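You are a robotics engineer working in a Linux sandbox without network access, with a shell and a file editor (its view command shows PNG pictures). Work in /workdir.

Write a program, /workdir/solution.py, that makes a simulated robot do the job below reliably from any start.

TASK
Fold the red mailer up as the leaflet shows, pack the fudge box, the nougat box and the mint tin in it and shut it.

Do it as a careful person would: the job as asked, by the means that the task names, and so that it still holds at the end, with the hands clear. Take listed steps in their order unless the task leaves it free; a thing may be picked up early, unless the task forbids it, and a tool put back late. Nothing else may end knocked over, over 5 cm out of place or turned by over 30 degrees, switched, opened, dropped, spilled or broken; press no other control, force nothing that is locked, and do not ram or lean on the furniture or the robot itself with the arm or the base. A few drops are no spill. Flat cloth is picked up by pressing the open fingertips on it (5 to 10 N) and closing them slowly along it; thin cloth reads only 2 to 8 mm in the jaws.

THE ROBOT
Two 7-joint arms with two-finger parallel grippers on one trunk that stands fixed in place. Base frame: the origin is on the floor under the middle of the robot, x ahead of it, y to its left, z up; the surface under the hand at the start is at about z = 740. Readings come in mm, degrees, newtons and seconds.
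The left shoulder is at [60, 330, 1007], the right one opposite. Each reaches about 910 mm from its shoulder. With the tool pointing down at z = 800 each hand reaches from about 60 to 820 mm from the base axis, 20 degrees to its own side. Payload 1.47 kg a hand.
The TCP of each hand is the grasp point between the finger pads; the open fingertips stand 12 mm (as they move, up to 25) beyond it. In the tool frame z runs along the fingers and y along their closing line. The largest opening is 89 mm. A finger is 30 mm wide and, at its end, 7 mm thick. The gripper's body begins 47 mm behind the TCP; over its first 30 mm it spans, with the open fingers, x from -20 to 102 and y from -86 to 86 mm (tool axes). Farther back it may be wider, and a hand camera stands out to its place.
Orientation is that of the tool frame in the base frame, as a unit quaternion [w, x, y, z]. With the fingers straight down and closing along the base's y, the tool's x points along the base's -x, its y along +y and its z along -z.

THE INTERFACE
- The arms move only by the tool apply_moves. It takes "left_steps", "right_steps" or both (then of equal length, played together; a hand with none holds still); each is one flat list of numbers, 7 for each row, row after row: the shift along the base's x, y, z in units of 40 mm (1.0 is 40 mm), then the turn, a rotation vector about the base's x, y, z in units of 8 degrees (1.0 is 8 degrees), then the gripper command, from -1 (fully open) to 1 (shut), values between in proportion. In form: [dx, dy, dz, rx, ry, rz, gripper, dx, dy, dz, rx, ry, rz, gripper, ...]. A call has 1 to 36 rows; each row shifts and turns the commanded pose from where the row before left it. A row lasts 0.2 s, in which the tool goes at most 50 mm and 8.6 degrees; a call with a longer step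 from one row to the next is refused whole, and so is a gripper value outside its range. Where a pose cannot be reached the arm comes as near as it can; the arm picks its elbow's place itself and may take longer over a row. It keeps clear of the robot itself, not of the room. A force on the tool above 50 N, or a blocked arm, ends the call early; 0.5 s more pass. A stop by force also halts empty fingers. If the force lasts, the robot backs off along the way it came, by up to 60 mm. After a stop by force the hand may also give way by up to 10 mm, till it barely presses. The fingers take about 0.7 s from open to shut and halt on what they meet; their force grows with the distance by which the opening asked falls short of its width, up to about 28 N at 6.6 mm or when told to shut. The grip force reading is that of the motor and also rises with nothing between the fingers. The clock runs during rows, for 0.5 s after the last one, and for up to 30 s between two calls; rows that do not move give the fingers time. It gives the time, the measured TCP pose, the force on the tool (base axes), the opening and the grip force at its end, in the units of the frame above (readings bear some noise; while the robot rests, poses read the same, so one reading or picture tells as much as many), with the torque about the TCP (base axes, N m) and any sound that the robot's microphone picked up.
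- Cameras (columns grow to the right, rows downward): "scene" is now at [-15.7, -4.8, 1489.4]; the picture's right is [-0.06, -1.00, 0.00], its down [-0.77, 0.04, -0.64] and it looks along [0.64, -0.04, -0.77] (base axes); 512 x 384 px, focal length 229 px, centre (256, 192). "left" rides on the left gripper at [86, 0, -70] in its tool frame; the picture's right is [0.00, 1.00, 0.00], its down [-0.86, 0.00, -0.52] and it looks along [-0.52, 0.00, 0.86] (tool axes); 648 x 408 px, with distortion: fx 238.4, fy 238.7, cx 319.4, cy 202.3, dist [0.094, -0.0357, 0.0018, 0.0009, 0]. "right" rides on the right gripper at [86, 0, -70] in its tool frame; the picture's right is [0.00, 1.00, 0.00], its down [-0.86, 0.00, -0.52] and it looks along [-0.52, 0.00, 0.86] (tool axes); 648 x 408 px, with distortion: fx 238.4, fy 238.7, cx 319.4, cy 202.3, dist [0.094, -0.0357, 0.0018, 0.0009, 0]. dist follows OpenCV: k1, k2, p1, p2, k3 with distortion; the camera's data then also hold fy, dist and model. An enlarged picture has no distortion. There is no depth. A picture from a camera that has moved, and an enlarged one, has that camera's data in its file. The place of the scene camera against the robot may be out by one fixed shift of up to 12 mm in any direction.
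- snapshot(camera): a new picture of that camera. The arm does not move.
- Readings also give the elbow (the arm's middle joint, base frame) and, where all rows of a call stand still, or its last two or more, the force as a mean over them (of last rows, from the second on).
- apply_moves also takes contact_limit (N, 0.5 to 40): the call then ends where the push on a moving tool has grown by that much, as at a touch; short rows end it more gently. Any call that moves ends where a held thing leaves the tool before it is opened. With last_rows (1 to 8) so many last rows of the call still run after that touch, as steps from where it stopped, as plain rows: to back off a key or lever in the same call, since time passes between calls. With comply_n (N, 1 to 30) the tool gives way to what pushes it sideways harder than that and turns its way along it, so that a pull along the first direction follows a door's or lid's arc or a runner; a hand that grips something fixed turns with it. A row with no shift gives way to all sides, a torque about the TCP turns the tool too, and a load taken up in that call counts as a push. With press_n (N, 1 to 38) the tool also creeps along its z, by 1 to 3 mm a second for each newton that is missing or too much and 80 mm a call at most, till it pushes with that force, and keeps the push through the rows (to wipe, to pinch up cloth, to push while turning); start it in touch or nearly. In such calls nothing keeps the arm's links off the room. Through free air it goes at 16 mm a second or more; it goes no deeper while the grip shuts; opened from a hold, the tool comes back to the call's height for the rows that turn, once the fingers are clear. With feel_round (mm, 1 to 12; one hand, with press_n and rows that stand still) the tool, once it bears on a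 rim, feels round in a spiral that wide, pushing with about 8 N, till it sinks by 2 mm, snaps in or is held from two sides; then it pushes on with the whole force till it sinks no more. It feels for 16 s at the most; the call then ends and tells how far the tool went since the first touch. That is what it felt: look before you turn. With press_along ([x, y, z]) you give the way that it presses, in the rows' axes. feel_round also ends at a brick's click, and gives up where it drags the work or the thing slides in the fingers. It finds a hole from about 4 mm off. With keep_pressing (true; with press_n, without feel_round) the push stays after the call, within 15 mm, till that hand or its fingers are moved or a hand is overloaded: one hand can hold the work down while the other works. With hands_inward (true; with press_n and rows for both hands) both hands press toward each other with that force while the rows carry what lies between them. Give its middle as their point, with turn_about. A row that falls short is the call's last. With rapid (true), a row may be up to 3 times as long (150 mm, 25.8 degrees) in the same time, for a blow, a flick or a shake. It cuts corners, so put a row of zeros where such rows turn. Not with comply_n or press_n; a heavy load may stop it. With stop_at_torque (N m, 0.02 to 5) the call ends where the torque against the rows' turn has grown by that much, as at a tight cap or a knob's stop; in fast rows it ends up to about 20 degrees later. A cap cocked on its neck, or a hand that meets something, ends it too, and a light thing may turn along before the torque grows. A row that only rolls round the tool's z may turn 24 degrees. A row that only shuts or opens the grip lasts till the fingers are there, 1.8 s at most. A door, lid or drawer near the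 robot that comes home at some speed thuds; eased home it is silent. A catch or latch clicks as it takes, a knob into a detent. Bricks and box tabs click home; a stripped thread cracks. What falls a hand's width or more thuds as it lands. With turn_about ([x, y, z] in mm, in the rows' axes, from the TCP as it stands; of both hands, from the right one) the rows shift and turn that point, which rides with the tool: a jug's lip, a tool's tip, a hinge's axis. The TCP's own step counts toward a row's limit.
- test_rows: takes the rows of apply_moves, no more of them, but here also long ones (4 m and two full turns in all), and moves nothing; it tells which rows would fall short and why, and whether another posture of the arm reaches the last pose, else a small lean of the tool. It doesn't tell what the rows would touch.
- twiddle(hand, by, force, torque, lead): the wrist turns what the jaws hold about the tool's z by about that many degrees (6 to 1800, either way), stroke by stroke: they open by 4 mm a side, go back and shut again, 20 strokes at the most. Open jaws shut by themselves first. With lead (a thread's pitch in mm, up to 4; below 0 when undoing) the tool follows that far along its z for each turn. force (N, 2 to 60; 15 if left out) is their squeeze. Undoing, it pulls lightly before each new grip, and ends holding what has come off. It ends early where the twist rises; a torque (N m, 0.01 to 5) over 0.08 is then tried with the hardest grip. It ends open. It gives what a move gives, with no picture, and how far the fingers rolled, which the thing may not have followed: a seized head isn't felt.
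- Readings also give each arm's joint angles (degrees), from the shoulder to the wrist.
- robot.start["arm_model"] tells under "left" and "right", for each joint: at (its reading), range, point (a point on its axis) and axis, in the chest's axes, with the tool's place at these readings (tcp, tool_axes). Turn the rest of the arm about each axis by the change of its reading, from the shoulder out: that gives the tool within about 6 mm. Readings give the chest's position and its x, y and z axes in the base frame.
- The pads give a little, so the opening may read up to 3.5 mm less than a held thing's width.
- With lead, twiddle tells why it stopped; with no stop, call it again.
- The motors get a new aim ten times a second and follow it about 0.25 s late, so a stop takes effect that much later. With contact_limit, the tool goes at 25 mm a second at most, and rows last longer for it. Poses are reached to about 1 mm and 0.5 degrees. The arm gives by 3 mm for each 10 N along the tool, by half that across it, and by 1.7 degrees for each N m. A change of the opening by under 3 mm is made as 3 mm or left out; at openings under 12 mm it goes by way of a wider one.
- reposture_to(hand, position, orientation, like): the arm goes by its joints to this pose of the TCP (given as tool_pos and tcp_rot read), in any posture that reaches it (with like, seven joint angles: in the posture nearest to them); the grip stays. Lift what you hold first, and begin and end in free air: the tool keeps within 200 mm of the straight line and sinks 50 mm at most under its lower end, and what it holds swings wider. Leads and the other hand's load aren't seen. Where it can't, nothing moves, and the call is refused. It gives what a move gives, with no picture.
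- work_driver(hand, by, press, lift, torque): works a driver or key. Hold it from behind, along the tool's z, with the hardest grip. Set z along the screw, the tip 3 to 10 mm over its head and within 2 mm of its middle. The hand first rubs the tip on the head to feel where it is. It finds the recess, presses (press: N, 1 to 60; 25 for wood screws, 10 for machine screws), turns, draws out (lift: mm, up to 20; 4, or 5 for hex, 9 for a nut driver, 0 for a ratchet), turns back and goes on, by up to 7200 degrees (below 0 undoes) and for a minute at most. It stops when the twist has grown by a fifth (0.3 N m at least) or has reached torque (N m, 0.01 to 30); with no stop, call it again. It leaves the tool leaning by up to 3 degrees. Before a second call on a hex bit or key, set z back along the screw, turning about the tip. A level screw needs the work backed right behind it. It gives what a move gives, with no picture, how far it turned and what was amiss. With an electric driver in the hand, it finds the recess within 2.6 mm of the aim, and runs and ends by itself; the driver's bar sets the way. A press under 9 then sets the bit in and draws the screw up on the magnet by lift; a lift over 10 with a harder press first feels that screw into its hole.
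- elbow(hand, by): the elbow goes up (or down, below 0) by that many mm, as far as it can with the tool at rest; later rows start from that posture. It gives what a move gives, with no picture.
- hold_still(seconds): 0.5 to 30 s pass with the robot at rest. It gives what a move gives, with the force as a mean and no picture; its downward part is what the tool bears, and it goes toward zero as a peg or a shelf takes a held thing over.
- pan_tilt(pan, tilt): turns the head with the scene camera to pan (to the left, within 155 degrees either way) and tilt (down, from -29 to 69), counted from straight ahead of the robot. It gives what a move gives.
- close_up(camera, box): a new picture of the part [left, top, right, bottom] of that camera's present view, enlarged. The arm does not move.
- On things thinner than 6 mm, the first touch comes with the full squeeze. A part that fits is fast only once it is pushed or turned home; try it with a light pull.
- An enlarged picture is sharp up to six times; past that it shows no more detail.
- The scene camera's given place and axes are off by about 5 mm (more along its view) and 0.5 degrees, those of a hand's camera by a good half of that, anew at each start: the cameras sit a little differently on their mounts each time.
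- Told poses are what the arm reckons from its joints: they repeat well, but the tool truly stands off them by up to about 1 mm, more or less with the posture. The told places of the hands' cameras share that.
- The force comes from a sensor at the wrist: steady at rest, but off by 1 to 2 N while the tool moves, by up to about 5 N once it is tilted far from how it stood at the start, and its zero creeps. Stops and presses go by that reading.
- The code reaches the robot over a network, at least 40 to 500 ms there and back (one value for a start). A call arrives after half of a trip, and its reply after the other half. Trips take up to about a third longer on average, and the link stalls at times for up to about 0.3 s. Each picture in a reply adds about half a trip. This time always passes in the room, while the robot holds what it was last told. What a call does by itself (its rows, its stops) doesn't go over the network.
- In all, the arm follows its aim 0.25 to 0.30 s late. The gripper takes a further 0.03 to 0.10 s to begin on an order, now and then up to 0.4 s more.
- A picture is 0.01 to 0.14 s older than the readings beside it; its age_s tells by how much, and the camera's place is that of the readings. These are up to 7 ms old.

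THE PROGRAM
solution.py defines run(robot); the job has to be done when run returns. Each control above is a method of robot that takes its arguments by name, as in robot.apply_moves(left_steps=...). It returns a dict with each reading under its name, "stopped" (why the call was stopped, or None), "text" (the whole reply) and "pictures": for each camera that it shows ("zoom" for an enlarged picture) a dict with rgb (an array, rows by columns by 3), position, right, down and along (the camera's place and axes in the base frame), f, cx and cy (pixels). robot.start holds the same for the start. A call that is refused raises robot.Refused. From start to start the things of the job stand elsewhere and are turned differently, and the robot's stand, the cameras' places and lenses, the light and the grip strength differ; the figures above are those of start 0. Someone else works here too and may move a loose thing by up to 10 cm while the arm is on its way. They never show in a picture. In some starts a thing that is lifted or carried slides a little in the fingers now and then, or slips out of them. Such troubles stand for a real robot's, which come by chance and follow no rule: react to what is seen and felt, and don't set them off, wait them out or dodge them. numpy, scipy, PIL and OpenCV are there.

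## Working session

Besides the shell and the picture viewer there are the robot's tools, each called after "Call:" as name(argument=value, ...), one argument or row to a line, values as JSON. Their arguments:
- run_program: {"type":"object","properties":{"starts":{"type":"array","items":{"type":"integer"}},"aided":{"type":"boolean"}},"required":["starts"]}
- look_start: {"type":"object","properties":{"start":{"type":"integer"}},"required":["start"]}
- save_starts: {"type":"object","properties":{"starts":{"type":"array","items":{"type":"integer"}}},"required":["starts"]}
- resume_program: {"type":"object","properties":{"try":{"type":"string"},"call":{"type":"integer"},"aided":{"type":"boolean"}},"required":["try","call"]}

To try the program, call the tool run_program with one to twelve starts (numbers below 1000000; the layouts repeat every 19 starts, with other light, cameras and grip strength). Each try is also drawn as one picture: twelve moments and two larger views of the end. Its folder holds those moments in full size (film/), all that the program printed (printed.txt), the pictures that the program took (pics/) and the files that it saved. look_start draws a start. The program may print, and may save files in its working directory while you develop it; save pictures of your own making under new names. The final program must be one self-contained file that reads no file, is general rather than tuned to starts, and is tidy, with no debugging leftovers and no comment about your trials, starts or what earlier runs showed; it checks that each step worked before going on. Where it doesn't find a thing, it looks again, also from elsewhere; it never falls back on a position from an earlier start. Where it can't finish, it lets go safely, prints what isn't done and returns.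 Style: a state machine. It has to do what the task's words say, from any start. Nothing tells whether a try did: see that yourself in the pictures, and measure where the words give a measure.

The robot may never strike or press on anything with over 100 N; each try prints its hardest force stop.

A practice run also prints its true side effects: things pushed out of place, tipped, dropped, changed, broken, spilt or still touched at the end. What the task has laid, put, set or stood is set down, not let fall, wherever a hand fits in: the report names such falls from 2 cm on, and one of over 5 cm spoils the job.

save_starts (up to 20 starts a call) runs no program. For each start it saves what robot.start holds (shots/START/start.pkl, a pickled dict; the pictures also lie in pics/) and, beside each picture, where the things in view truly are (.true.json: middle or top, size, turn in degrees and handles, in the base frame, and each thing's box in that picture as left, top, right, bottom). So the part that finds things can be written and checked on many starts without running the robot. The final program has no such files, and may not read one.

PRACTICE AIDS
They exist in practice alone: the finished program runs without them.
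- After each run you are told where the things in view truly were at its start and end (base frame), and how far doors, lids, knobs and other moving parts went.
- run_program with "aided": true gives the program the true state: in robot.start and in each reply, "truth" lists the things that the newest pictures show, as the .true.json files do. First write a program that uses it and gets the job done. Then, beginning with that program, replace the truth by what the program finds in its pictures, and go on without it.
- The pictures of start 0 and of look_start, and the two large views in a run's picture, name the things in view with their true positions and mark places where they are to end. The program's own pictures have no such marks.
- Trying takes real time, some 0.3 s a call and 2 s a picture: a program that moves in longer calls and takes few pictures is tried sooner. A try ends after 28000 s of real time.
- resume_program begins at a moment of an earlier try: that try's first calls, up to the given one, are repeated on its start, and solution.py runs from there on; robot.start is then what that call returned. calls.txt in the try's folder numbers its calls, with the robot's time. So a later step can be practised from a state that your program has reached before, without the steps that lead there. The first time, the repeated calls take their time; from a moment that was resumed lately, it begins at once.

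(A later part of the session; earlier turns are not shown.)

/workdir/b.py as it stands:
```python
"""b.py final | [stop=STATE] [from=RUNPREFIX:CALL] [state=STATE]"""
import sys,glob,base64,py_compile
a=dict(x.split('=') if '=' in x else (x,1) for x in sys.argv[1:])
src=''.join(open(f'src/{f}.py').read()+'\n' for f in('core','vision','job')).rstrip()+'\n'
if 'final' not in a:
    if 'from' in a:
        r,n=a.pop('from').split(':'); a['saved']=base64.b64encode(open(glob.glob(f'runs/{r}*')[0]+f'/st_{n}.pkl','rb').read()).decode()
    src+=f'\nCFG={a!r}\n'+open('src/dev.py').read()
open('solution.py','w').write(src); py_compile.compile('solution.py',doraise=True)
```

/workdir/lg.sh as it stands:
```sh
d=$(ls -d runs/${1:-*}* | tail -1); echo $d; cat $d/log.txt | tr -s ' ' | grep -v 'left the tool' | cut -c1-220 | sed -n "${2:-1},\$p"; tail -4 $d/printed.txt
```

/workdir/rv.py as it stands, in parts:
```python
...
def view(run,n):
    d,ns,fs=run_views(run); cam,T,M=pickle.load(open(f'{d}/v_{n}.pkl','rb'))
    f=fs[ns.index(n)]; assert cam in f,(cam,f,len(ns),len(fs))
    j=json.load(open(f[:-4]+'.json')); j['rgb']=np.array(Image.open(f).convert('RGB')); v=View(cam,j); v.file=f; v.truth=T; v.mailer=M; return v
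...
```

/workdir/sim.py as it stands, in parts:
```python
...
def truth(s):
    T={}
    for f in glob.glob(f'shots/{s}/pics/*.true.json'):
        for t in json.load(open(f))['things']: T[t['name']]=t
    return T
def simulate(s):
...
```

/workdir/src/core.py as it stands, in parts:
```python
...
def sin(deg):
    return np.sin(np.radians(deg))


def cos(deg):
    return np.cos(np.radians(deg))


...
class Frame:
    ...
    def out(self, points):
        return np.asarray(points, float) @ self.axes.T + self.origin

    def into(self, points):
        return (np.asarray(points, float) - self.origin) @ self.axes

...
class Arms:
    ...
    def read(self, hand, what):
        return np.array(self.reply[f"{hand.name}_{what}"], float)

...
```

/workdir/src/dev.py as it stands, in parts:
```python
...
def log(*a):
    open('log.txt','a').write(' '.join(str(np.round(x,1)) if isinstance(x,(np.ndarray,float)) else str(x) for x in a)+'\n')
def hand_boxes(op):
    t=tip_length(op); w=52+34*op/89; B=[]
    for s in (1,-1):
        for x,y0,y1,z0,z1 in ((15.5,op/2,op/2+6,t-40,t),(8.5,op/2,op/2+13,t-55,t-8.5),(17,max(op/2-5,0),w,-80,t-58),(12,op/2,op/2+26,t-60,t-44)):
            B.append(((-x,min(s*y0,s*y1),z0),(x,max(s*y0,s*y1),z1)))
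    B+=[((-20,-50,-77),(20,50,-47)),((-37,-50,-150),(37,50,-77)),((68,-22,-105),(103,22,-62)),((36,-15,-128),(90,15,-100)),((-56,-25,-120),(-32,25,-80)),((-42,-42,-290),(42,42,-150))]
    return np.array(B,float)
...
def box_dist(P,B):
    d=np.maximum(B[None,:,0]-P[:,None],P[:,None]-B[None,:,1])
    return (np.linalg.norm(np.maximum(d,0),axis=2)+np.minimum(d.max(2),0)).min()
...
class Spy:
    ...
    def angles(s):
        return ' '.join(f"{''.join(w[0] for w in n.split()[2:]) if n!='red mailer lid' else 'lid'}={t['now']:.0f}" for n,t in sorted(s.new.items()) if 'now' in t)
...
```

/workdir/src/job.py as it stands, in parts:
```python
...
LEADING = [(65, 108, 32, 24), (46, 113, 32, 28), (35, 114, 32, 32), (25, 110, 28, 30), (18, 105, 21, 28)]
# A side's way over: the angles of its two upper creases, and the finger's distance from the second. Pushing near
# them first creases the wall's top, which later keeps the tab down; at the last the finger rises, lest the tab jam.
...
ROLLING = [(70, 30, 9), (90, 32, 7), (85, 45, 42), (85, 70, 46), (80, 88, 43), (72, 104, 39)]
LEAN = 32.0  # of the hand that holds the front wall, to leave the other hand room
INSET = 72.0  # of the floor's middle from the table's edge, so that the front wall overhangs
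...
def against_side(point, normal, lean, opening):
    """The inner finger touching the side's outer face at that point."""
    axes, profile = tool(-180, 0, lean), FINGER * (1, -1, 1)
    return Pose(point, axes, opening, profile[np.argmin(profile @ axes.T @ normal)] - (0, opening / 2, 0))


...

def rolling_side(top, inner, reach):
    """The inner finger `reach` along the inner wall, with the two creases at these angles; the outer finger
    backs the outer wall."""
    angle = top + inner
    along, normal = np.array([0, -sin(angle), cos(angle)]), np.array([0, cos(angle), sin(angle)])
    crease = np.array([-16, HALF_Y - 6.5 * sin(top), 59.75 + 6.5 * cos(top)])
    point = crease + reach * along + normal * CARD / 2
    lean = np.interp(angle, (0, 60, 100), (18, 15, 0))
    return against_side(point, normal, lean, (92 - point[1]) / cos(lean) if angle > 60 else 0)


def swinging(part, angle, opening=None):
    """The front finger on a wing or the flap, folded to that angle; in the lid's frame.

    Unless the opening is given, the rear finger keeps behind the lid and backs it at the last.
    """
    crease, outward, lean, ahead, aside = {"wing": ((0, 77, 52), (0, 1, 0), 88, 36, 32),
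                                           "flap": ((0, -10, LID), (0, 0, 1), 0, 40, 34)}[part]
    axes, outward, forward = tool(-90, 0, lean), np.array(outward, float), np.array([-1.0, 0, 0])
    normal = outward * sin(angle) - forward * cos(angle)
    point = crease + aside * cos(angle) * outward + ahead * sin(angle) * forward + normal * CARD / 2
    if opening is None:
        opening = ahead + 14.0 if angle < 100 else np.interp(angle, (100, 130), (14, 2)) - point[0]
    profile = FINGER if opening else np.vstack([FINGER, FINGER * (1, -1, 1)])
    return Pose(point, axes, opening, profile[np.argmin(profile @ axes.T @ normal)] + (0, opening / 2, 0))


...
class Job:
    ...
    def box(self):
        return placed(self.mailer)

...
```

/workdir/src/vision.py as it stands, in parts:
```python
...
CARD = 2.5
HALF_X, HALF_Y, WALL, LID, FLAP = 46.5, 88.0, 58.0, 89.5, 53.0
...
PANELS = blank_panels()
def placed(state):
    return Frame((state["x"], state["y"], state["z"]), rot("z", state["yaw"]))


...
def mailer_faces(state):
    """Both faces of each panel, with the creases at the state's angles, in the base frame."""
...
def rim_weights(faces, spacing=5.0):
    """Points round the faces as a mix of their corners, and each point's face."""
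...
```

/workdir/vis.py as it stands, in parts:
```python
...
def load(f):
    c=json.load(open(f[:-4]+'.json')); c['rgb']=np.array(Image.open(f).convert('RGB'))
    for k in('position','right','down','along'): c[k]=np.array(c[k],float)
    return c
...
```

```bash
cd /workdir && bash lg.sh 047_start12 | awk '/== #169/{p=1} /== #258/{p=0} p' | grep -E 'held|look|grip right' | sed -E 's/ (lbe|lfe|llw|low|lwt|liw|tf|rlw)=-?[0-9]+//g' | cut -c1-170 | head -22; bash lg.sh 047_start5 | awk '/== #162/{p=1} /== #203/{p=0} p' | grep -E 'held|look|grip right' | sed -E 's/ (lbe|lfe|llw|low|lwt|liw|tf|rlw)=-?[0-9]+//g' | cut -c1-170 | head -9; cat rv.py; ls runs/047_start12/pics | grep png | tr '\n' ' ' | cut -c1-1500
```

```text
#171 look (487,-130,0.1) sh=0.82 err(-0.5,-0.3,0.1) bw=82/84 row=0 | lfe~83/89 rfe~84/89 0.3s
#179 held [0.5 0.7 3.6] [-0.3 -0.1 1.9] 2.7 19.9 fw=90 lid=-0 rbe=89 rfe=89 riw=10 row=85 rwt=86
#182 held [0.1 1. 4.2] [-2.5 -0.6 8.5] 2.7 16.8 bw=83 fw=90 rbe=89 rfe=89 riw=5 row=82 rwt=94
#185 held [-0.2 2.5 5.5] [-1.3 0.8 4.2] 2.7 46.4 bw=86 fw=90 rbe=89 rfe=89 riw=32 row=88 rwt=96
#188 held [0.9 0.2 2.6] [0.8 3.9 7.2] 2.7 34.0 bw=86 fw=90 lid=-0 rbe=89 rfe=89 riw=54 row=89 rwt=98
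#191 held [ 0.8 -3. 3.5] [-0.6 6.8 4.7] 2.7 33.6 bw=86 fw=90 lid=-0 rbe=89 rfe=89 riw=63 row=89 rwt=98
#194 held [ 0.6 -3.5 3.5] [-1.1 5.1 2.2] 2.7 33.6 bw=86 fw=90 lid=-0 rbe=89 rfe=89 riw=63 row=89 rwt=98
#197 grip right 0 33.6 14.8 [-1. 3.9 0.5] bw=86 fw=90 rbe=89 rfe=89 riw=63 row=89 rwt=98
#200 grip right 26 31.5 4.2 [-0.7 2.4 2.7] bw=86 fw=90 rbe=89 rfe=89 riw=63 row=89 rwt=98
#204 look (484,-130,-0.3) sh=0.69 err(-0.7,1.7,-0.3) bw=84/85 row=48 | lfe~83/89 rfe~84/89 rwt~85/58 riw~90/37 0.3s
#213 look (484,-132,-0.3) sh=0.79 err(0.2,-0.4,-0.3) fw=78 | lfe~83/89 rfe~84/89 riw~55/37 0.3s
#220 look (483,-131,-0.3) sh=0.83 err(-1.0,1.4,-0.3) bw=82/84 row=48 | lfe~83/89 rfe~84/89 riw~55/37 0.3s
#228 held [ 0.2 1.3 -1. ] [-0.3 -0.9 0.7] 2.7 19.1 bw=83 fw=90 rbe=89 rfe=89 riw=39 row=86 rwt=65
#231 held [ 0.1 1.1 -1.7] [-2.4 -1.1 9. ] 2.7 17.6 bw=83 fw=90 rbe=90 rfe=90 riw=38 row=90 rwt=70
#234 held [ 0.1 1.2 -0.8] [ 0. -0.9 0.8] 2.7 43.7 bw=83 fw=90 rbe=89 rfe=89 riw=48 row=90 rwt=81
#237 held [-0.1 0.8 -1.4] [-0.3 -0.5 1.6] 2.7 31.3 bw=83 fw=90 rbe=90 rfe=90 riw=61 row=90 rwt=91
#240 held [-1.1 1.5 0.4] [ 0.7 -1.9 -1.8] 2.7 22.5 bw=83 fw=90 rbe=89 rfe=89 riw=79 row=89 rwt=86
#243 held [-0.8 1.2 1.7] [ 0.8 -0.6 -3. ] 2.7 15.5 bw=83 fw=90 rbe=89 rfe=89 riw=97 row=89 rwt=75
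#246 grip right 0 9.2 28.6 [ 1. -3.5 -4.2] bw=83 fw=91 rbe=89 rfe=89 riw=110 row=90 rwt=70
#249 grip right 26 26.0 0.0 [-0.1 0.1 0. ] bw=83 fw=90 rbe=89 rfe=89 riw=102 row=90 rwt=77
#252 look (483,-132,-0.3) sh=0.72 err(-1.0,0.4,-0.3) bw=81/83 row=87 | lfe~83/89 rfe~84/89 rwt~85/79 riw~90/100 0.3s
#257 held [ 1.1 1.1 -2.6] [-6.3 -2.1 20.1] 2.7 0.0 fw=90 lid=-0 rbe=90 rfe=90 riw=86 row=90 rwt=94
#164 look (528,4,0.4) sh=0.82 err(-0.4,0.7,0.4) bw=85/86 row=0 | lbe~89/84 0.3s
#172 held [0.2 0.5 5.3] [0.3 0.5 1.8] 2.9 18.7 bw=85 fw=90 lid=1 rbe=88 rfe=89 riw=8 row=83 rwt=86
#175 held [0.1 0.9 5.6] [-1.1 -0.3 6.8] 2.9 16.4 bw=85 fw=90 lid=1 rbe=88 rfe=89 riw=6 row=84 rwt=92
#178 held [-0.5 10. 6.7] [ -1.3 -13.3 10.8] 3.2 49.1 bw=85 fw=90 rbe=93 rfe=97 riw=50 row=91 rwt=95
#181 held [0.3 6.2 5.5] [-3.3 -9.2 20.9] 3.2 40.3 bw=85 fw=90 rbe=93 rfe=96 riw=63 row=91 rwt=96
#184 held [0.1 6.1 5.7] [-0.2 -0.2 15.6] 3.2 40.0 bw=85 fw=90 rbe=92 rfe=96 riw=63 row=91 rwt=96
#187 held [0.7 2.7 4.7] [ 1.2 2.4 10. ] 3.2 40.0 bw=86 fw=90 rbe=92 rfe=94 riw=64 row=91 rwt=96
#190 grip right 0 40.0 15.4 [1.1 2.3 8.3] bw=86 fw=90 rbe=92 rfe=93 riw=66 row=90 rwt=94
#193 grip right 26 34.0 11.4 [-1.8 -4.7 5.1] bw=85 fw=90 rbe=94 rfe=94 riw=101 row=91 rwt=71
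"""load the views of a run by my call numbers"""
from t3 import *
from PIL import Image
def run_views(run):
    d=glob.glob(f'runs/{run}*')[0]
    ns=sorted(int(f.split('_')[-1][:-4]) for f in glob.glob(d+'/v_*.pkl'))
    fs=sorted((f for f in glob.glob(d+'/pics/*.png') if not f.split('/')[-1].startswith('000_')),key=lambda f:int(f.split('/')[-1].split('_')[0]))
    return d,ns,fs
def view(run,n):
    d,ns,fs=run_views(run); cam,T,M=pickle.load(open(f'{d}/v_{n}.pkl','rb'))
    f=fs[ns.index(n)]; assert cam in f,(cam,f,len(ns),len(fs))
    j=json.load(open(f[:-4]+'.json')); j['rgb']=np.array(Image.open(f).convert('RGB')); v=View(cam,j); v.file=f; v.truth=T; v.mailer=M; return v
def show(ims,cols=2,name='pics/m.png'):
    h,w=ims[0].shape[:2]; ims=list(ims)+[ims[0]*0]*(-len(ims)%cols)
    Image.fromarray(np.vstack([np.hstack(ims[k:k+cols]) for k in range(0,len(ims),cols)]).clip(0,255).astype(np.uint8)).save(name)
000_left.png 000_right.png 000_scene.png 002_scene.png 003_left.png 004_right.png 010_left.png 011_right.png 014_left.png 015_right.png 018_left.png 019_right.png 039_left.png 040_right.png 052_left.png 053_right.png 063_left.png 064_right.png 066_left.png 067_right.png 077_scene.png 083_left.png 084_right.png 086_left.png 087_right.png 090_left.png 091_right.png 096_left.png 106_left.png 124_scene.png 131_left.png 132_right.png 134_left.png 135_right.png 140_right.png 143_left.png 148_scene.png 155_scene.png 159_left.png 162_left.png 165_right.png 169_left.png 170_right.png 174_left.png 177_right.png 182_scene.png 189_scene.png 193_right.png 195_right.png 197_right.png 202_scene.png 205_right.png 207_right.png 216_scene.png 219_scene.png 222_scene.png 225_scene.png 228_scene.png 231_scene.png 234_right.png 237_right.png 242_right.png 246_left.png 250_left.png 251_right.png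 255_left.png 259_right.png 267_scene.png 270_scene.png 273_scene.png 276_scene.png 279_scene.png 282_scene.png 285_right.png 288_right.png 291_right.png 296_scene.png 300_left.png 303_left.png 304_right.png 308_right.png 311_left.png 320_scene.png 323_scene.png 326_scene.png 329_scene.png 332_scene.png 335_scene.png 338_left.png 341_left.png 345_left.png 349_right.png 353_left.png 354_right.png 359_right.png 362_left.png 370_scene.png 373_scene.png 376_scene.png 379_scene.png 382_scene.png 385_scene.png 388_left.png 391_left.png 396_left.png 400_right.png 405_left.png 406_right.png 410_right.png 413_left.p
```

```bash
cd /workdir && python3 - <<'E'
from PIL import Image
ims=[Image.open(f'runs/047_start12/pics/{n}.png').convert('RGB') for n in('234_right','285_right')]+[Image.open(f'runs/047_start5/pics/'+f).convert('RGB') for f in sorted(__import__('os').listdir('runs/047_start5/pics')) if f.endswith('right.png') and 215<int(f[:3])<236][:2]]
W=Image.new('RGB',(1280,960))
for k,im in enumerate(ims): W.paste(im.crop((200,110,440,290)).resize((640,480),Image.LANCZOS),(k%2*640,k//2*480))
W.save('pics/m.png')
E
```

```text
  File "<stdin>", line 2
    ims=[Image.open(f'runs/047_start12/pics/{n}.png').convert('RGB') for n in('234_right','285_right')]+[Image.open(f'runs/047_start5/pics/'+f).convert('RGB') for f in sorted(__import__('os').listdir('runs/047_start5/pics')) if f.endswith('right.png') and 215<int(f[:3])<236][:2]]
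                                                                                                                                                                                                                                                                                       ^
SyntaxError: unmatched ']'
```

View /workdir/pics/m.png

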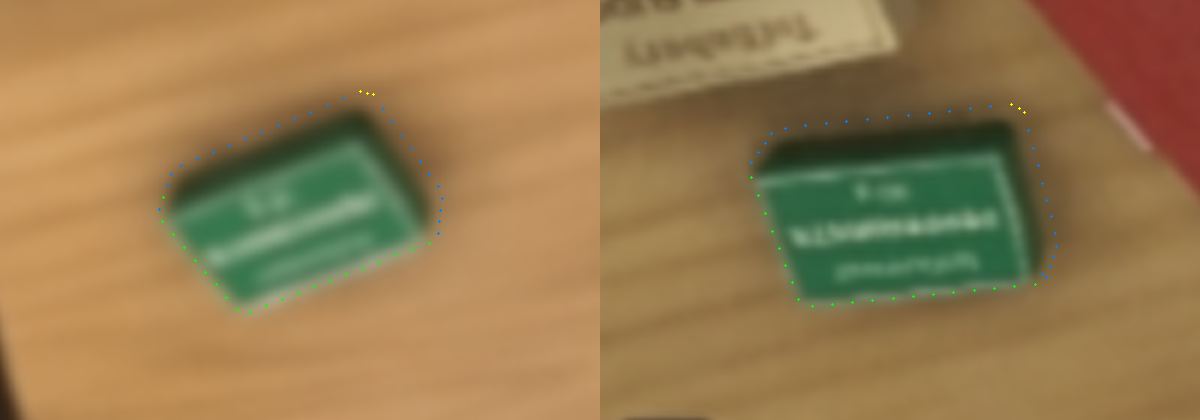

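```bash
cd /workdir && python3 - <<'E'
from PIL import Image
import os
fs=['runs/047_start12/pics/234_right.png','runs/047_start12/pics/285_right.png']
d='runs/047_start5/pics/'
al=sorted(f for f in os.listdir(d) if f.endswith('.png'))
for k in range(6,len(al)):
    if all('scene' in f for f in al[k-6:k]) and 'right' in al[k]: fs+=[d+al[k],d+al[k-4]]; break
print(fs)
W=Image.new('RGB',(1280,880))
for k,f in enumerate(fs):
    im=Image.open(f).convert('RGB')
    W.paste((im.crop((190,90,450,270)) if 'right' in f else im.crop((200,130,330,220))).resize((640,440),Image.LANCZOS),(k%2*640,k//2*440))
W.save('pics/m.png')
E
```

```text
['runs/047_start12/pics/234_right.png', 'runs/047_start12/pics/285_right.png', 'runs/047_start5/pics/223_right.png', 'runs/047_start5/pics/211_scene.png']
```

View /workdir/pics/m.png

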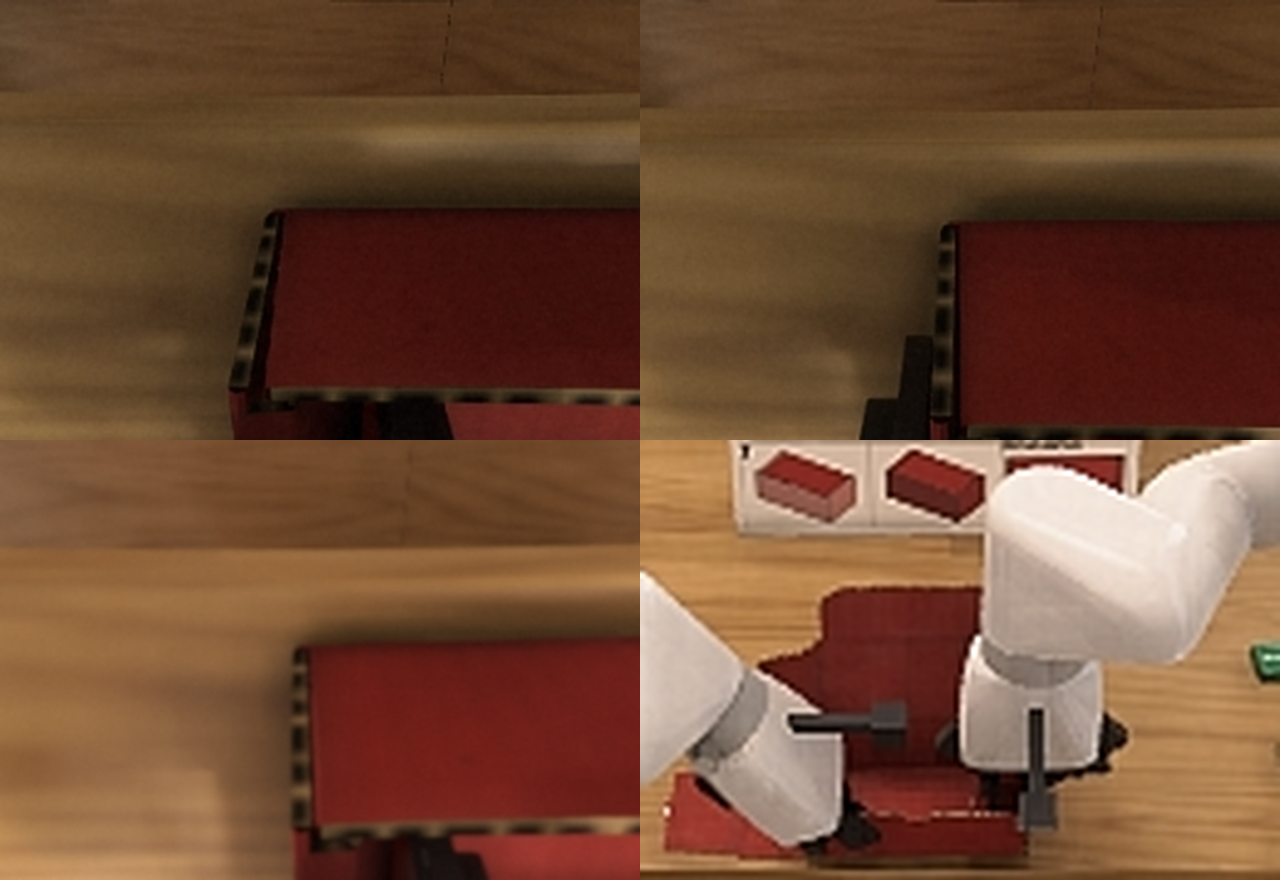

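```bash
cd /workdir && ls runs/048_start13/film runs/048_start13/pics; cat runs/048_start13/log.txt | tail -3 | cut -c1-900; bash lg.sh 047_start13 | awk '/== #325/{p=1} /== #379/{p=0} p' | sed -E 's/ (rbe|rfe|rlw|tf|llw)=-?[0-9]+//g' | cut -c1-170 | head -8; grep -E "^2(3[6-9]|4[0-9]|50) " runs/044_start13/q.txt; python3 - <<'E'
import pickle,glob
for n in (238,239,241):
    cam,T,M=pickle.load(open(f'runs/044_start13/v_{n}.pkl','rb')); print(n,cam,{k:(v['centre'],v.get('yaw')) for k,v in T.items() if k in('red mailer','fudge box','red mailer lid')})
E
```

```text
runs/048_start13/film:
00_0s.png
01_27s.png
02_51s.png
03_79s.png
04_104s.png
05_136s.png
06_162s.png
07_224s.png
08_284s.png
09_358s.png
10_444s.png
11_502s.png

runs/048_start13/pics:
293_scene.json
293_scene.png
294_left.json
294_left.png
295_right.json
295_right.png
chest axes: [[1.0, 0.0, 0.0], [0.0, 1.0, 0.0], [0.0, 0.0, 1.0]]
head pan, tilt: [0.0, 49.9]
stopped in row 6 (right hand): the force on the tool changed by as much as was asked; the commanded pose now lies on the row's line, as far along as the tool got
== #325 fold_left_side t=537
#328 grip left 36 36.0 0.0 [ 0.3 0.8 -0.3] bw=89 fw=88 lbe=83 lfe=74 low=6 lid=-1 riw=85 rwt=94
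#332 look (447,-24,-6.6) sh=0.65 err(0.4,0.1,0.4) fw=89 | lfe~83/74 lbe~88/83 rfe~83/89 rwt~90/94 riw~90/85 0.3s
#336 grip right 0 2.7 24.5 [-0.9 -0.3 -0.4] bw=89 fw=89 lbe=83 lfe=74 lid=-1 riw=85 row=90 rwt=94
#339 look (446,-24,-7.5) sh=0.73 err(-0.9,0.7,-0.5) bw=86/89 low=7 | lfe~83/74 lbe~88/83 rfe~83/89 rwt~90/94 riw~90/85 0.3s
#347 held [-0.1 0.1 0.1] [-1.2 -0.9 0.3] 19.6 2.7 bw=89 fw=90 lbe=83 lfe=75 low=4 lid=-1 riw=85 row=90 rwt=94
#350 held [0.1 0.1 0. ] [-1.4 -0.9 2. ] 16.3 2.7 bw=89 fw=90 lbe=83 lfe=75 low=4 lid=-1 riw=85 row=90 rwt=94
#353 held [-0.2 0.4 0.1] [-1. -1.1 0.2] 43.2 2.7 bw=89 fw=90 lbe=83 lfe=75 low=4 lwt=4 lid=-1 riw=85 row=90 rwt=94
237 left [-107, 70, 92, 150, -12, 45, -86]
237 right [-103, 64, 94, 153, -3, 38, -90]
240 right [-48, 17, 67, 121, -29, 57, -62]
242 right [-37, 28, 54, 124, -43, 48, -51]
243 right [-34, 32, 50, 124, -48, 45, -48]
244 right [-34, 32, 50, 124, -48, 45, -48]
245 right [-38, 28, 55, 124, -43, 49, -51]
246 right [-43, 23, 79, 140, -53, 52, -105]
247 right [-60, 22, 98, 139, -46, 58, -110]
248 right [-13, 29, 68, 119, -46, 67, -101]
249 right [-11, 32, 65, 116, -49, 67, -102]
250 right [-9, 34, 63, 116, -51, 66, -100]
238 left {'red mailer': ([440.0, 17.0, 741.0], -91.0), 'fudge box': ([528.0, -239.0, 750.0], -83.0)}
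239 right {'red mailer': ([440.0, 17.0, 741.0], -91.0), 'fudge box': ([528.0, -239.0, 750.0], -83.0)}
241 right {'red mailer': ([440.0, 17.0, 741.0], -91.0), 'fudge box': ([528.0, -239.0, 750.0], -83.0)}
```

```bash
cd /workdir && python3 - <<'E'
from PIL import Image
d='runs/048_start13/'
fs=[d+'pics/294_left.png',d+'pics/295_right.png',d+'film/11_502s.png',sorted(__import__('glob').glob('runs/044_start13/pics/*_right.png'))[0]]
import rv
fs[3]=rv.view('044_start13',241).file
W=Image.new('RGB',(1296,816))
for k,f in enumerate(fs): W.paste(Image.open(f).convert('RGB').resize((648,408)),(k%2*648,k//2*408))
W.save('pics/m.png')
E
```

```text
(no output)
```

View /workdir/pics/m.png

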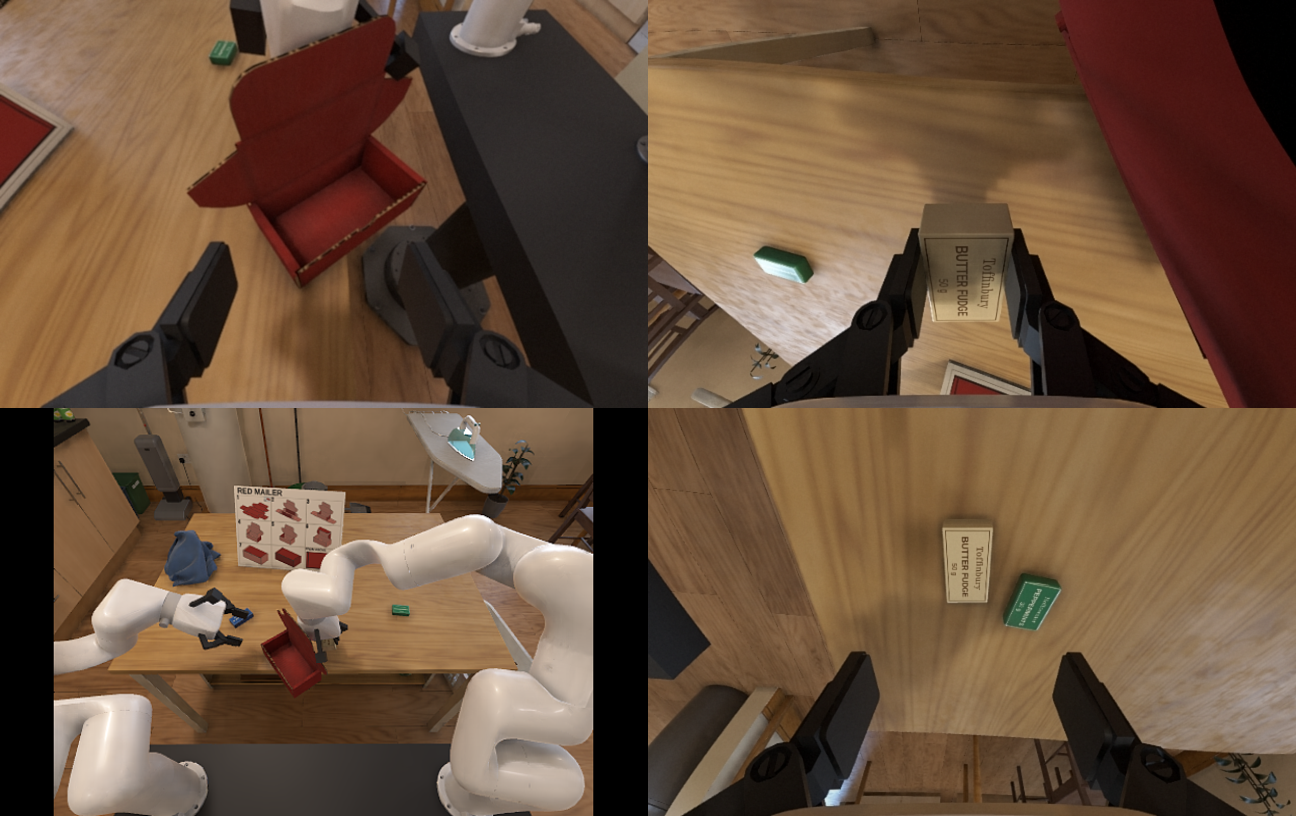

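```bash
cd /workdir && bash lg.sh 047_start1 | sed -n '/seat_tabs/,$p' | grep -E 'item|carry|FAIL|==' | cut -c1-150 | head -30; for s in 5 10; do bash lg.sh 047_start$s | sed -n '/seat_tabs/,$p' | grep -E 'carry|room|FAIL|==|look' | cut -c1-130 | grep -v 'look.*bw=.. lid=.* |' | head -24; done; cat clr.py
```

```text
== #353 seat_tabs t=564
#360 look (527,0,-0.3) sh=0.90 err(1.3,0.1,-0.3) fw=92 bw=89 low=88/90 row=89/90 | lfe~85/89 lwt~90/85 liw~90/94 rfe~83/89 0.5s
== #360 pack t=572
#370 carry right touch False grip 5.4 39.6 tip [ 53.4 334.5 36.8]
#374 carry right touch False grip 5.6 39.6 tip [-6.6 38.3 82.2]
#376 carry right touch False grip 5.2 39.6 tip [-5.2 38.4 14.5]
#383 room fudge box True [-35.7 38.5 -59.9 -19.5]
== #383 pack t=606
#393 carry right touch False grip 18.5 40.0 tip [171. 324.3 37.5]
#397 carry right touch False grip 18.3 40.0 tip [ -6.8 -45. 82. ]
#399 carry right touch False grip 18.1 40.0 tip [ -5.5 -45.2 14. ]
#406 room mint tin True [-24.2 36. 27.5 67.8]
== #406 pack t=643
#416 carry left touch False grip 5.9 35.6 tip [147. 303.4 45.1]
#420 carry left touch False grip 6.0 35.6 tip [-8.4 0.9 84.9]
#422 carry left touch False grip 5.9 35.6 tip [-6.7 1.2 29.3]
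#429 room nougat box True [-37.5 38.8 -18.2 18.3]
== #429 fold_flap t=677
== #456 fold_wings t=728
== #476 shut_lid t=763
#509 look (519,3,3.1) sh=0.82 err(-0.6,-0.1,0.1) lid=95/92 | lfe~85/89 rwt~90/94 riw~90/85 0.4s
== #276 seat_tabs t=573
#283 look (478,108,0.1) sh=0.94 err(0.2,-1.5,0.1) fw=93 bw=89 low=89/90 row=89/90 | lfe~85/89 lwt~90/94 liw~90/85 rfe~84/89 riw~90
== #283 pack t=583
#293 carry right touch False grip 8.1 39.2 tip [ 44.5 288.1 36.6]
#297 carry right touch False grip 8.0 39.2 tip [-4.7 41.5 82.3]
#299 carry right touch True grip 7.8 39.2 tip [-3.4 40.7 18.3]
#306 room fudge box True [-36.4 37.8 -65.3 -25. ]
== #306 pack t=624
#316 carry right touch False grip 18.9 40.0 tip [149.3 301.9 38.5]
#320 carry right touch False grip 18.1 40.0 tip [ -6.5 -42.1 83.8]
#322 carry right touch False grip 18.4 40.0 tip [ -5. -41.8 14.9]
#329 room mint tin True [-28. 32.9 20.1 61.4]
== #329 pack t=666
#339 carry left touch False grip 9.1 35.1 tip [ 97.1 298.9 40.6]
#343 carry left touch False grip 9.1 35.1 tip [-7.7 0.7 79.7]
#345 carry left touch True grip 9.5 35.1 tip [-5.8 0.6 25.5]
#352 room nougat box False [-41.3 34.8 -21.5 14.7]
#360 room nougat box False [-41.1 35.1 -21.1 15.4]
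#368 room nougat box True [-32.8 43.5 -21.4 15.3]
== #368 fold_flap t=746
== #395 fold_wings t=804
== #416 shut_lid t=848
#450 look (479,108,-1.3) sh=0.96 err(-1.0,-2.0,-0.3) lid=92/92 | lfe~85/89 lwt~90/94 liw~90/85 riw~90/85 0.2s
"""clearance of the hands from the table and the items"""
import sys
exec(open('sim.py').read().split("LO=np.array")[0])
from multiprocessing import Pool
def one(s):
    F,J=simulate(s); T=truth(s); out={}; low={}
    its=[(it.name[:4],Frame((*T[it.name]['centre'][:2],740),rot('z',T[it.name]['yaw'])),np.array([[(-it.size[0]/2,-it.size[1]/2,0),(it.size[0]/2,it.size[1]/2,it.size[2])]])) for it in J.items]
    for tag,tr in F.trace[::1]:
        for h,(q,p,R,op,err) in tr.items():
            if p[2]>900: continue
            P=box_pts(hand_boxes(op),14)@R.T+p
            on=P[P[:,0]>E[s]]
            if len(on): low[tag,h[0]]=min(low.get((tag,h[0]),99),on[:,2].min()-740)
            if tag in('pack','fold_flap','fold_wings','shut_lid'): continue
            for n,f,B in its: out[tag,h[0],n]=min(out.get((tag,h[0],n),99),box_dist(f.into(P),B))
    return f"{s} "+' | '.join(f"{' '.join(k)} {v:.0f}" for k,v in out.items() if v<12)+('\n   low: '+' | '.join(f"{' '.join(k)} {v:.1f}" for k,v in low.items() if v<8) if s in(4,) else '')
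if __name__=='__main__':
    for r in Pool(4).imap(one,[int(a) for a in sys.argv[1:]] or range(19)): print(r,flush=True)
```

```bash
cd /workdir && cat > lg.sh <<'E'
d=runs/$1; [ -d $d ] || d=$(ls -d runs/${1:-*}* | tail -1); echo $d; cat $d/log.txt | tr -s ' ' | grep -v 'left the tool' | cut -c1-220 | sed -n "${2:-1},\$p"; tail -4 $d/printed.txt
E
sed -i "s#d=glob.glob(f'runs/{run}\*')\[0\]#d=sorted(glob.glob(f'runs/{run}*'))[0]#" rv.py; sed -i "s#glob.glob(f'runs/{r}\*')\[0\]#sorted(glob.glob(f'runs/{r}*'))[0]#" b.py
bash lg.sh 047_start1 | sed -n '/seat_tabs/,$p' | grep -E 'item|carry|FAIL|==|look' | cut -c1-150 | head -22; grep STOP runs/047_start5/log.txt | cut -c1-130; grep -h "left the tool" runs/047_start5/calls.txt | head -2;  grep -h "left the tool" runs/*/log.txt | awk '{print length($0), $0}' | sort -rn | head -2
```

```text
== #280 seat_tabs t=488
#287 look (451,-15,4.1) sh=0.65 err(-1.3,-1.8,0.1) fw=130 bw=86 low=89/90 row=52/52 | lfe~85/89 lwt~90/94 liw~90/85 rwt~90/57 riw~90/60 0.5s
== #287 pack t=495
#290 look (451,-14,4.1) sh=0.52 err(-0.5,-1.5,0.1) bw=87 lid=3 | lfe~85/89 lwt~90/94 liw~90/85 rwt~90/57 riw~90/60 0.4s
#290 look (451,-14,4.1) sh=0.52 err(-0.5,-1.5,0.1) bw=87 lid=3 | lfe~85/89 lwt~90/94 liw~90/85 rwt~90/57 riw~90/60 0.5s
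#293 look (451,-15,4.2) sh=0.64 err(-1.0,-1.7,0.2) bw=86 lid=3 | lfe~85/89 lwt~90/94 liw~90/85 rwt~90/57 riw~90/60 0.4s
#293 item fudge box False [377.0, -375.0, 750.0]
#295 item fudge box True (375,-376,-73) err(-1.6,-1.2,-0.5) z=750.0 tilt=0
#297 item fudge box True (375,-376,-72) err(-1.9,-0.7,-0.1) z=750.0 tilt=0
#302 carry right touch False grip 6.3 39.2 tip [-103.7 346. 39.8]
#306 carry right touch False grip 6.9 39.2 tip [-6. 40.1 85.4]
#307 carry right touch True grip 7.4 39.2 tip [-4.8 40.2 49.9]
#307 FAIL Trouble("the fudge box met the mailer's rim")
== #318 pack t=540
#322 look (452,-15,4.1) sh=0.48 err(-0.4,-1.9,0.1) bw=87 lid=3/0 | fw~130/89 lfe~85/89 lwt~90/94 liw~90/85 rwt~90/55 riw~90/61 0.4s
#322 look (452,-15,4.1) sh=0.51 err(-0.4,-1.9,0.1) bw=87 lid=3/0 | fw~130/89 lfe~85/89 lwt~90/94 liw~90/85 rwt~90/55 riw~90/61 0.4s
#325 look (451,-15,4.2) sh=0.61 err(-0.6,-1.7,0.2) bw=87 lid=3 | lfe~85/89 lwt~90/94 liw~90/85 rwt~90/55 riw~90/61 0.5s
#325 item fudge box False [376.0, -375.0, 750.0]
#327 item fudge box True (374,-376,-72) err(-2.3,-0.8,-0.1) z=750.0 tilt=0
#332 carry right touch False grip 7.3 39.2 tip [-105.4 347.7 37.1]
#336 carry right touch False grip 6.8 39.2 tip [-6. 41.9 83. ]
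#337 carry right touch True grip 7.1 39.2 tip [-5. 41.4 47.4]
#92 STOP stopped in row 4 (left hand): the held thing left the tool; the commanded pose is now the 
#194 STOP stopped in row 5 (right hand): the held thing left the tool; the commanded pose is now the
#243 STOP stopped in row 5 (right hand): the held thing left the tool; the commanded pose is now the
#277 STOP stopped in row 4 (right hand): the held thing left the tool; the commanded pose is now the
110 !!  ['stopped in row 2 (left hand): the held thing left the tool; the commanded pose is now the measured one']
100 #412 STOP stopped in row 3 (left hand): the held thing left the tool; the commanded pose is now the 
```

```bash
cd /workdir && python3 - <<'E'
s=open('src/job.py').read()
old=s[s.index("# A side's way over"):s.index('LEAN = 32.0')]
new='''# A side's way over: the angles of its two upper creases, the inner finger's distance from the second, and the
# outer finger's Y. Pushing near the creases first bends the wall's top, which later draws the tab into its slot.
BENDING = [(8, 7, 42, None), (20, 15, 30, None), (35, 25, 20, 104), (50, 30, 14, 104)]
ROLLING = [(70, 30, 9, 97), (90, 32, 7, 92), (90, 40, 42, 92), (88, 67, 46, 92), (80, 88, 43, 92), (75, 107, 39, 95)]
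'''
s=s.replace(old,new)
old=s[s.index('def rolling_side('):s.index('def swinging(')]
new='''def rolling_side(top, inner, reach, backing):
    """The inner finger `reach` along the inner wall, with the two creases at these angles. The outer finger backs
    the outer wall at Y = `backing`, or else the fingers are shut."""
    angle = top + inner
    along, normal = np.array([0, -sin(angle), cos(angle)]), np.array([0, cos(angle), sin(angle)])
    crease = np.array([-16, HALF_Y - 6.5 * sin(top), 59.75 + 6.5 * cos(top)])
    point = crease + reach * along + normal * CARD / 2
    lean = np.interp(angle, (110, 150, 170, 180), (18, 0, 0, -5))
    return against_side(point, normal, lean, (backing - point[1]) / cos(lean) if backing else 0)


'''
s=s.replace(old,new)
open('src/job.py','w').write(s)
E
cat > /tmp/p.py <<'E'
exec(''.join(open(f'/workdir/src/{f}.py').read()+'\n' for f in('core','vision','job')))
np.set_printoptions(suppress=True,precision=1)
for at in BENDING+ROLLING:
    p=rolling_side(*at); mid=p.point-p.axes@p.offset
    print(at,round(p.opening,1),'inner',(mid-p.axes[:,1]*p.opening/2)[1:],'outer',(mid+p.axes[:,1]*p.opening/2)[1:])
E
python3 /tmp/p.py
cat > clm.py <<'E'
"""clearance of the hands from lid, wings and flap while packing"""
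import sys
exec(open('sim.py').read().split("LO=np.array")[0])
from multiprocessing import Pool
def one(s):
    F,J=simulate(s); T=truth(s)
    M={**J.mailer,'back wall':90,'lid':2,'flap':1,'left wing':0,'right wing':0}
    faces=mailer_faces(M)[::2]; sel=[f for f,n in zip(faces,PANELS) if n in('lid','flap','left wing','right wing')]
    P=rim_weights(sel,5.)[0]@np.vstack(sel); box=placed(M); res=[]
    for tag,tr in F.trace:
        if tag!='pack': continue
        for h,(q,p,R,op,err) in tr.items():
            d=box_dist((P-p)@R,hand_boxes(op)); b=box.into(p)
            if abs(b[1])>90: res.append((d,h[0],np.round(b)))
    d,h,b=min(res,key=lambda r:r[0])
    its=' '.join(f"{it.name[:4]}{np.round(box.into(T[it.name]['centre'])[:2]).astype(int)}/{(T[it.name]['yaw']*np.sign(box.into(T[it.name]['centre'])[1])+10)%180-10:.0f}" for it in J.items)
    return f"{s} min {d:.0f} {h} at {b} | {its}"
if __name__=='__main__':
    for r in Pool(4).imap(one,[int(a) for a in sys.argv[1:]] or range(19)): print(r,flush=True)
E
python3 b.py final; time python3 clm.py
```

```text
(8, 7, 42, None) 0 inner [87.2 95. ] outer [87.2 95. ]
(20, 15, 30, None) 0 inner [73.4 89.9] outer [73.4 89.9]
(35, 25, 20, 104) 38.3 inner [71.4 74.9] outer [107.8  63.1]
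(50, 30, 14, 104) 36.3 inner [69.5 67.6] outer [104.   56.4]
(70, 30, 9, 97) 25.4 inner [72.8 61.6] outer [97.  53.8]
(90, 32, 7, 92) 17.5 inner [74.9 57.1] outer [92.  53.3]
(90, 40, 42, 92) 44.0 inner [48.5 33.7] outer [92.  26.8]
(88, 67, 46, 92) 31.1 inner [60.9 18.8] outer [92.  18.8]
(80, 88, 43, 92) 20.6 inner [71.4 19.1] outer [92.  19.1]
(75, 107, 39, 95) 13.2 inner [81.8 22.4] outer [95.  23.6]
0 min 5 r at [  80. -226.   63.] | fudg[  32 -303]/114 mint[ 168 -274]/104 noug[123 267]/16
1 min 17 r at [-35. -95. 163.] | fudg[ -32 -302]/68 mint[  39 -297]/87 noug[ 16 348]/115
2 min 10 r at [  -3. -199.   65.] | fudg[  84 -322]/95 mint[ 157 -303]/104 noug[115 319]/14
3 min 14 r at [  86. -232.   63.] | fudg[  52 -306]/77 mint[ 166 -278]/87 noug[111 278]/24
4 min -2 l at [ 62. 235.  65.] | fudg[  37 -293]/120 mint[ 133 -288]/118 noug[128 292]/122
5 min 17 r at [-35. -95. 163.] | fudg[  40 -343]/88 mint[ 160 -335]/85 noug[138 312]/79
6 min 17 r at [-35. -95. 163.] | fudg[ -71 -296]/92 mint[   1 -310]/75 noug[-33 299]/83
7 min 1 l at [ 38. 239.  65.] | fudg[  21 -288]/111 mint[ 113 -310]/102 noug[ 71 287]/127
8 min -13 l at [ 32. 222.  65.] | fudg[   5 -283]/104 mint[  72 -272]/88 noug[ 75 266]/169
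9 min -5 l at [ 51. 233.  65.] | fudg[   8 -297]/91 mint[ 131 -287]/75 noug[107 289]/145
10 min 4 l at [ 41. 243.  65.] | fudg[  35 -297]/83 mint[ 141 -312]/87 noug[ 81 298]/136
11 min 17 r at [-35. -95. 163.] | fudg[ -58 -292]/106 mint[  18 -298]/96 noug[-31 292]/122
12 min 2 l at [ 69. 238.  65.] | fudg[  58 -280]/98 mint[ 126 -271]/103 noug[110 277]/98
13 min -13 l at [ 60. 221.  65.] | fudg[  74 -260]/83 mint[ 144 -299]/96 noug[112 261]/133
14 min 17 r at [-35. -95. 163.] | fudg[  -4 -324]/105 mint[ 112 -293]/65 noug[ 67 299]/77
15 min 17 r at [-35. -95. 163.] | fudg[  48 -299]/72 mint[ 143 -298]/71 noug[127 290]/13
16 min 17 r at [-35. -95. 163.] | fudg[  10 -286]/75 mint[  98 -292]/97 noug[ 50 287]/67
17 min 17 r at [-35. -95. 163.] | fudg[ -74 -323]/124 mint[  19 -312]/68 noug[ 34 314]/-9
18 min 14 r at [  71. -247.   63.] | fudg[  39 -310]/96 mint[ 121 -292]/102 noug[ 96 333]/1
real	0m39.529s
user	1m17.579s
sys	0m0.260s
```

```bash
cd /workdir && cat mv.py; python3 - <<'E'
import glob,pickle,numpy as np
for d in sorted(glob.glob('runs/04[347]_start*')):
    last={}; out=[]
    fs=sorted(glob.glob(d+'/v_*.pkl'),key=lambda f:int(f.split('_')[-1][:-4]))
    sts=sorted((pickle.load(open(f,'rb'))[1],pickle.load(open(f,'rb'))[0]) for f in glob.glob(d+'/st_*.pkl'))
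    for f in fs:
        n=int(f.split('_')[-1][:-4]); cam,T,M=pickle.load(open(f,'rb'))
        for k in('fudge box','mint tin','nougat box'):
            if k in T:
                c=np.array(T[k]['centre'])
                if k in last and 3<np.linalg.norm(c-last[k][1])<150: out.append(f"{k[:4]} #{last[k][0]}-{n} ({[s for m,s in sts if m<=last[k][0]][-1]}..{[s for m,s in sts if m<=n][-1]}) {last[k][1][:2]}->{c[:2]}")
                last[k]=(n,c)
    if out: print(d,out)
E
```

```text
"""when did the items move?"""
import sys,glob,pickle,numpy as np
for d in sorted(glob.glob(f'runs/{sys.argv[1]}*')):
    last={}
    for f in sorted(glob.glob(d+'/v_*.pkl'),key=lambda f:int(f.split('_')[-1][:-4])):
        n=int(f.split('_')[-1][:-4]); T=pickle.load(open(f,'rb'))[1]
        for k,t in T.items():
            if k.startswith('red mailer') : continue
            c=np.array(t['centre'])
            if k in last and np.linalg.norm(c-last[k][1])>2.5 and c[2]<752: print(d[5:],k,last[k],'->',n,c,t.get('yaw'))
            last[k]=(n,c)
runs/043_start12 ['fudg #186-192 (right_back_wall..fold_right_side) [ 555. -413.]->[ 555. -360.]']
runs/044_start13 ['fudg #241-261 (pack..pack) [ 528. -239.]->[ 520. -216.]', 'fudg #264-266 (pack..pack) [ 520. -216.]->[ 578. -191.]']
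runs/044_start4 ['fudg #266-281 (pack..pack) [454. -38.]->[453. -41.]', 'mint #266-281 (pack..pack) [450.  41.]->[446.  38.]', 'mint #308-322 (fold_wings..fold_wings) [446.  37.]->[440.  38.]', 'noug #308-322 (fold_wings..fold_wings) [451.  -1.]->[447.   0.]']
runs/047_start1 ['fudg #188-221 (fold_right_side..fold_right_side) [ 413. -302.]->[ 377. -375.]']
runs/047_start10 ['fudg #352-359 (pack..pack) [480.  64.]->[484.  65.]', 'mint #352-359 (pack..pack) [480. 150.]->[484. 151.]', 'noug #352-359 (pack..pack) [477. 108.]->[482. 110.]', 'noug #360-367 (pack..pack) [482. 110.]->[488. 109.]', 'fudg #398-415 (fold_wings..fold_wings) [483.  66.]->[480.  65.]']
runs/047_start5 ['fudg #459-475 (fold_wings..fold_wings) [530. -37.]->[527. -34.]', 'mint #459-475 (fold_wings..fold_wings) [533.  47.]->[525.  50.]', 'noug #459-475 (fold_wings..fold_wings) [529.   2.]->[524.   4.]']
```

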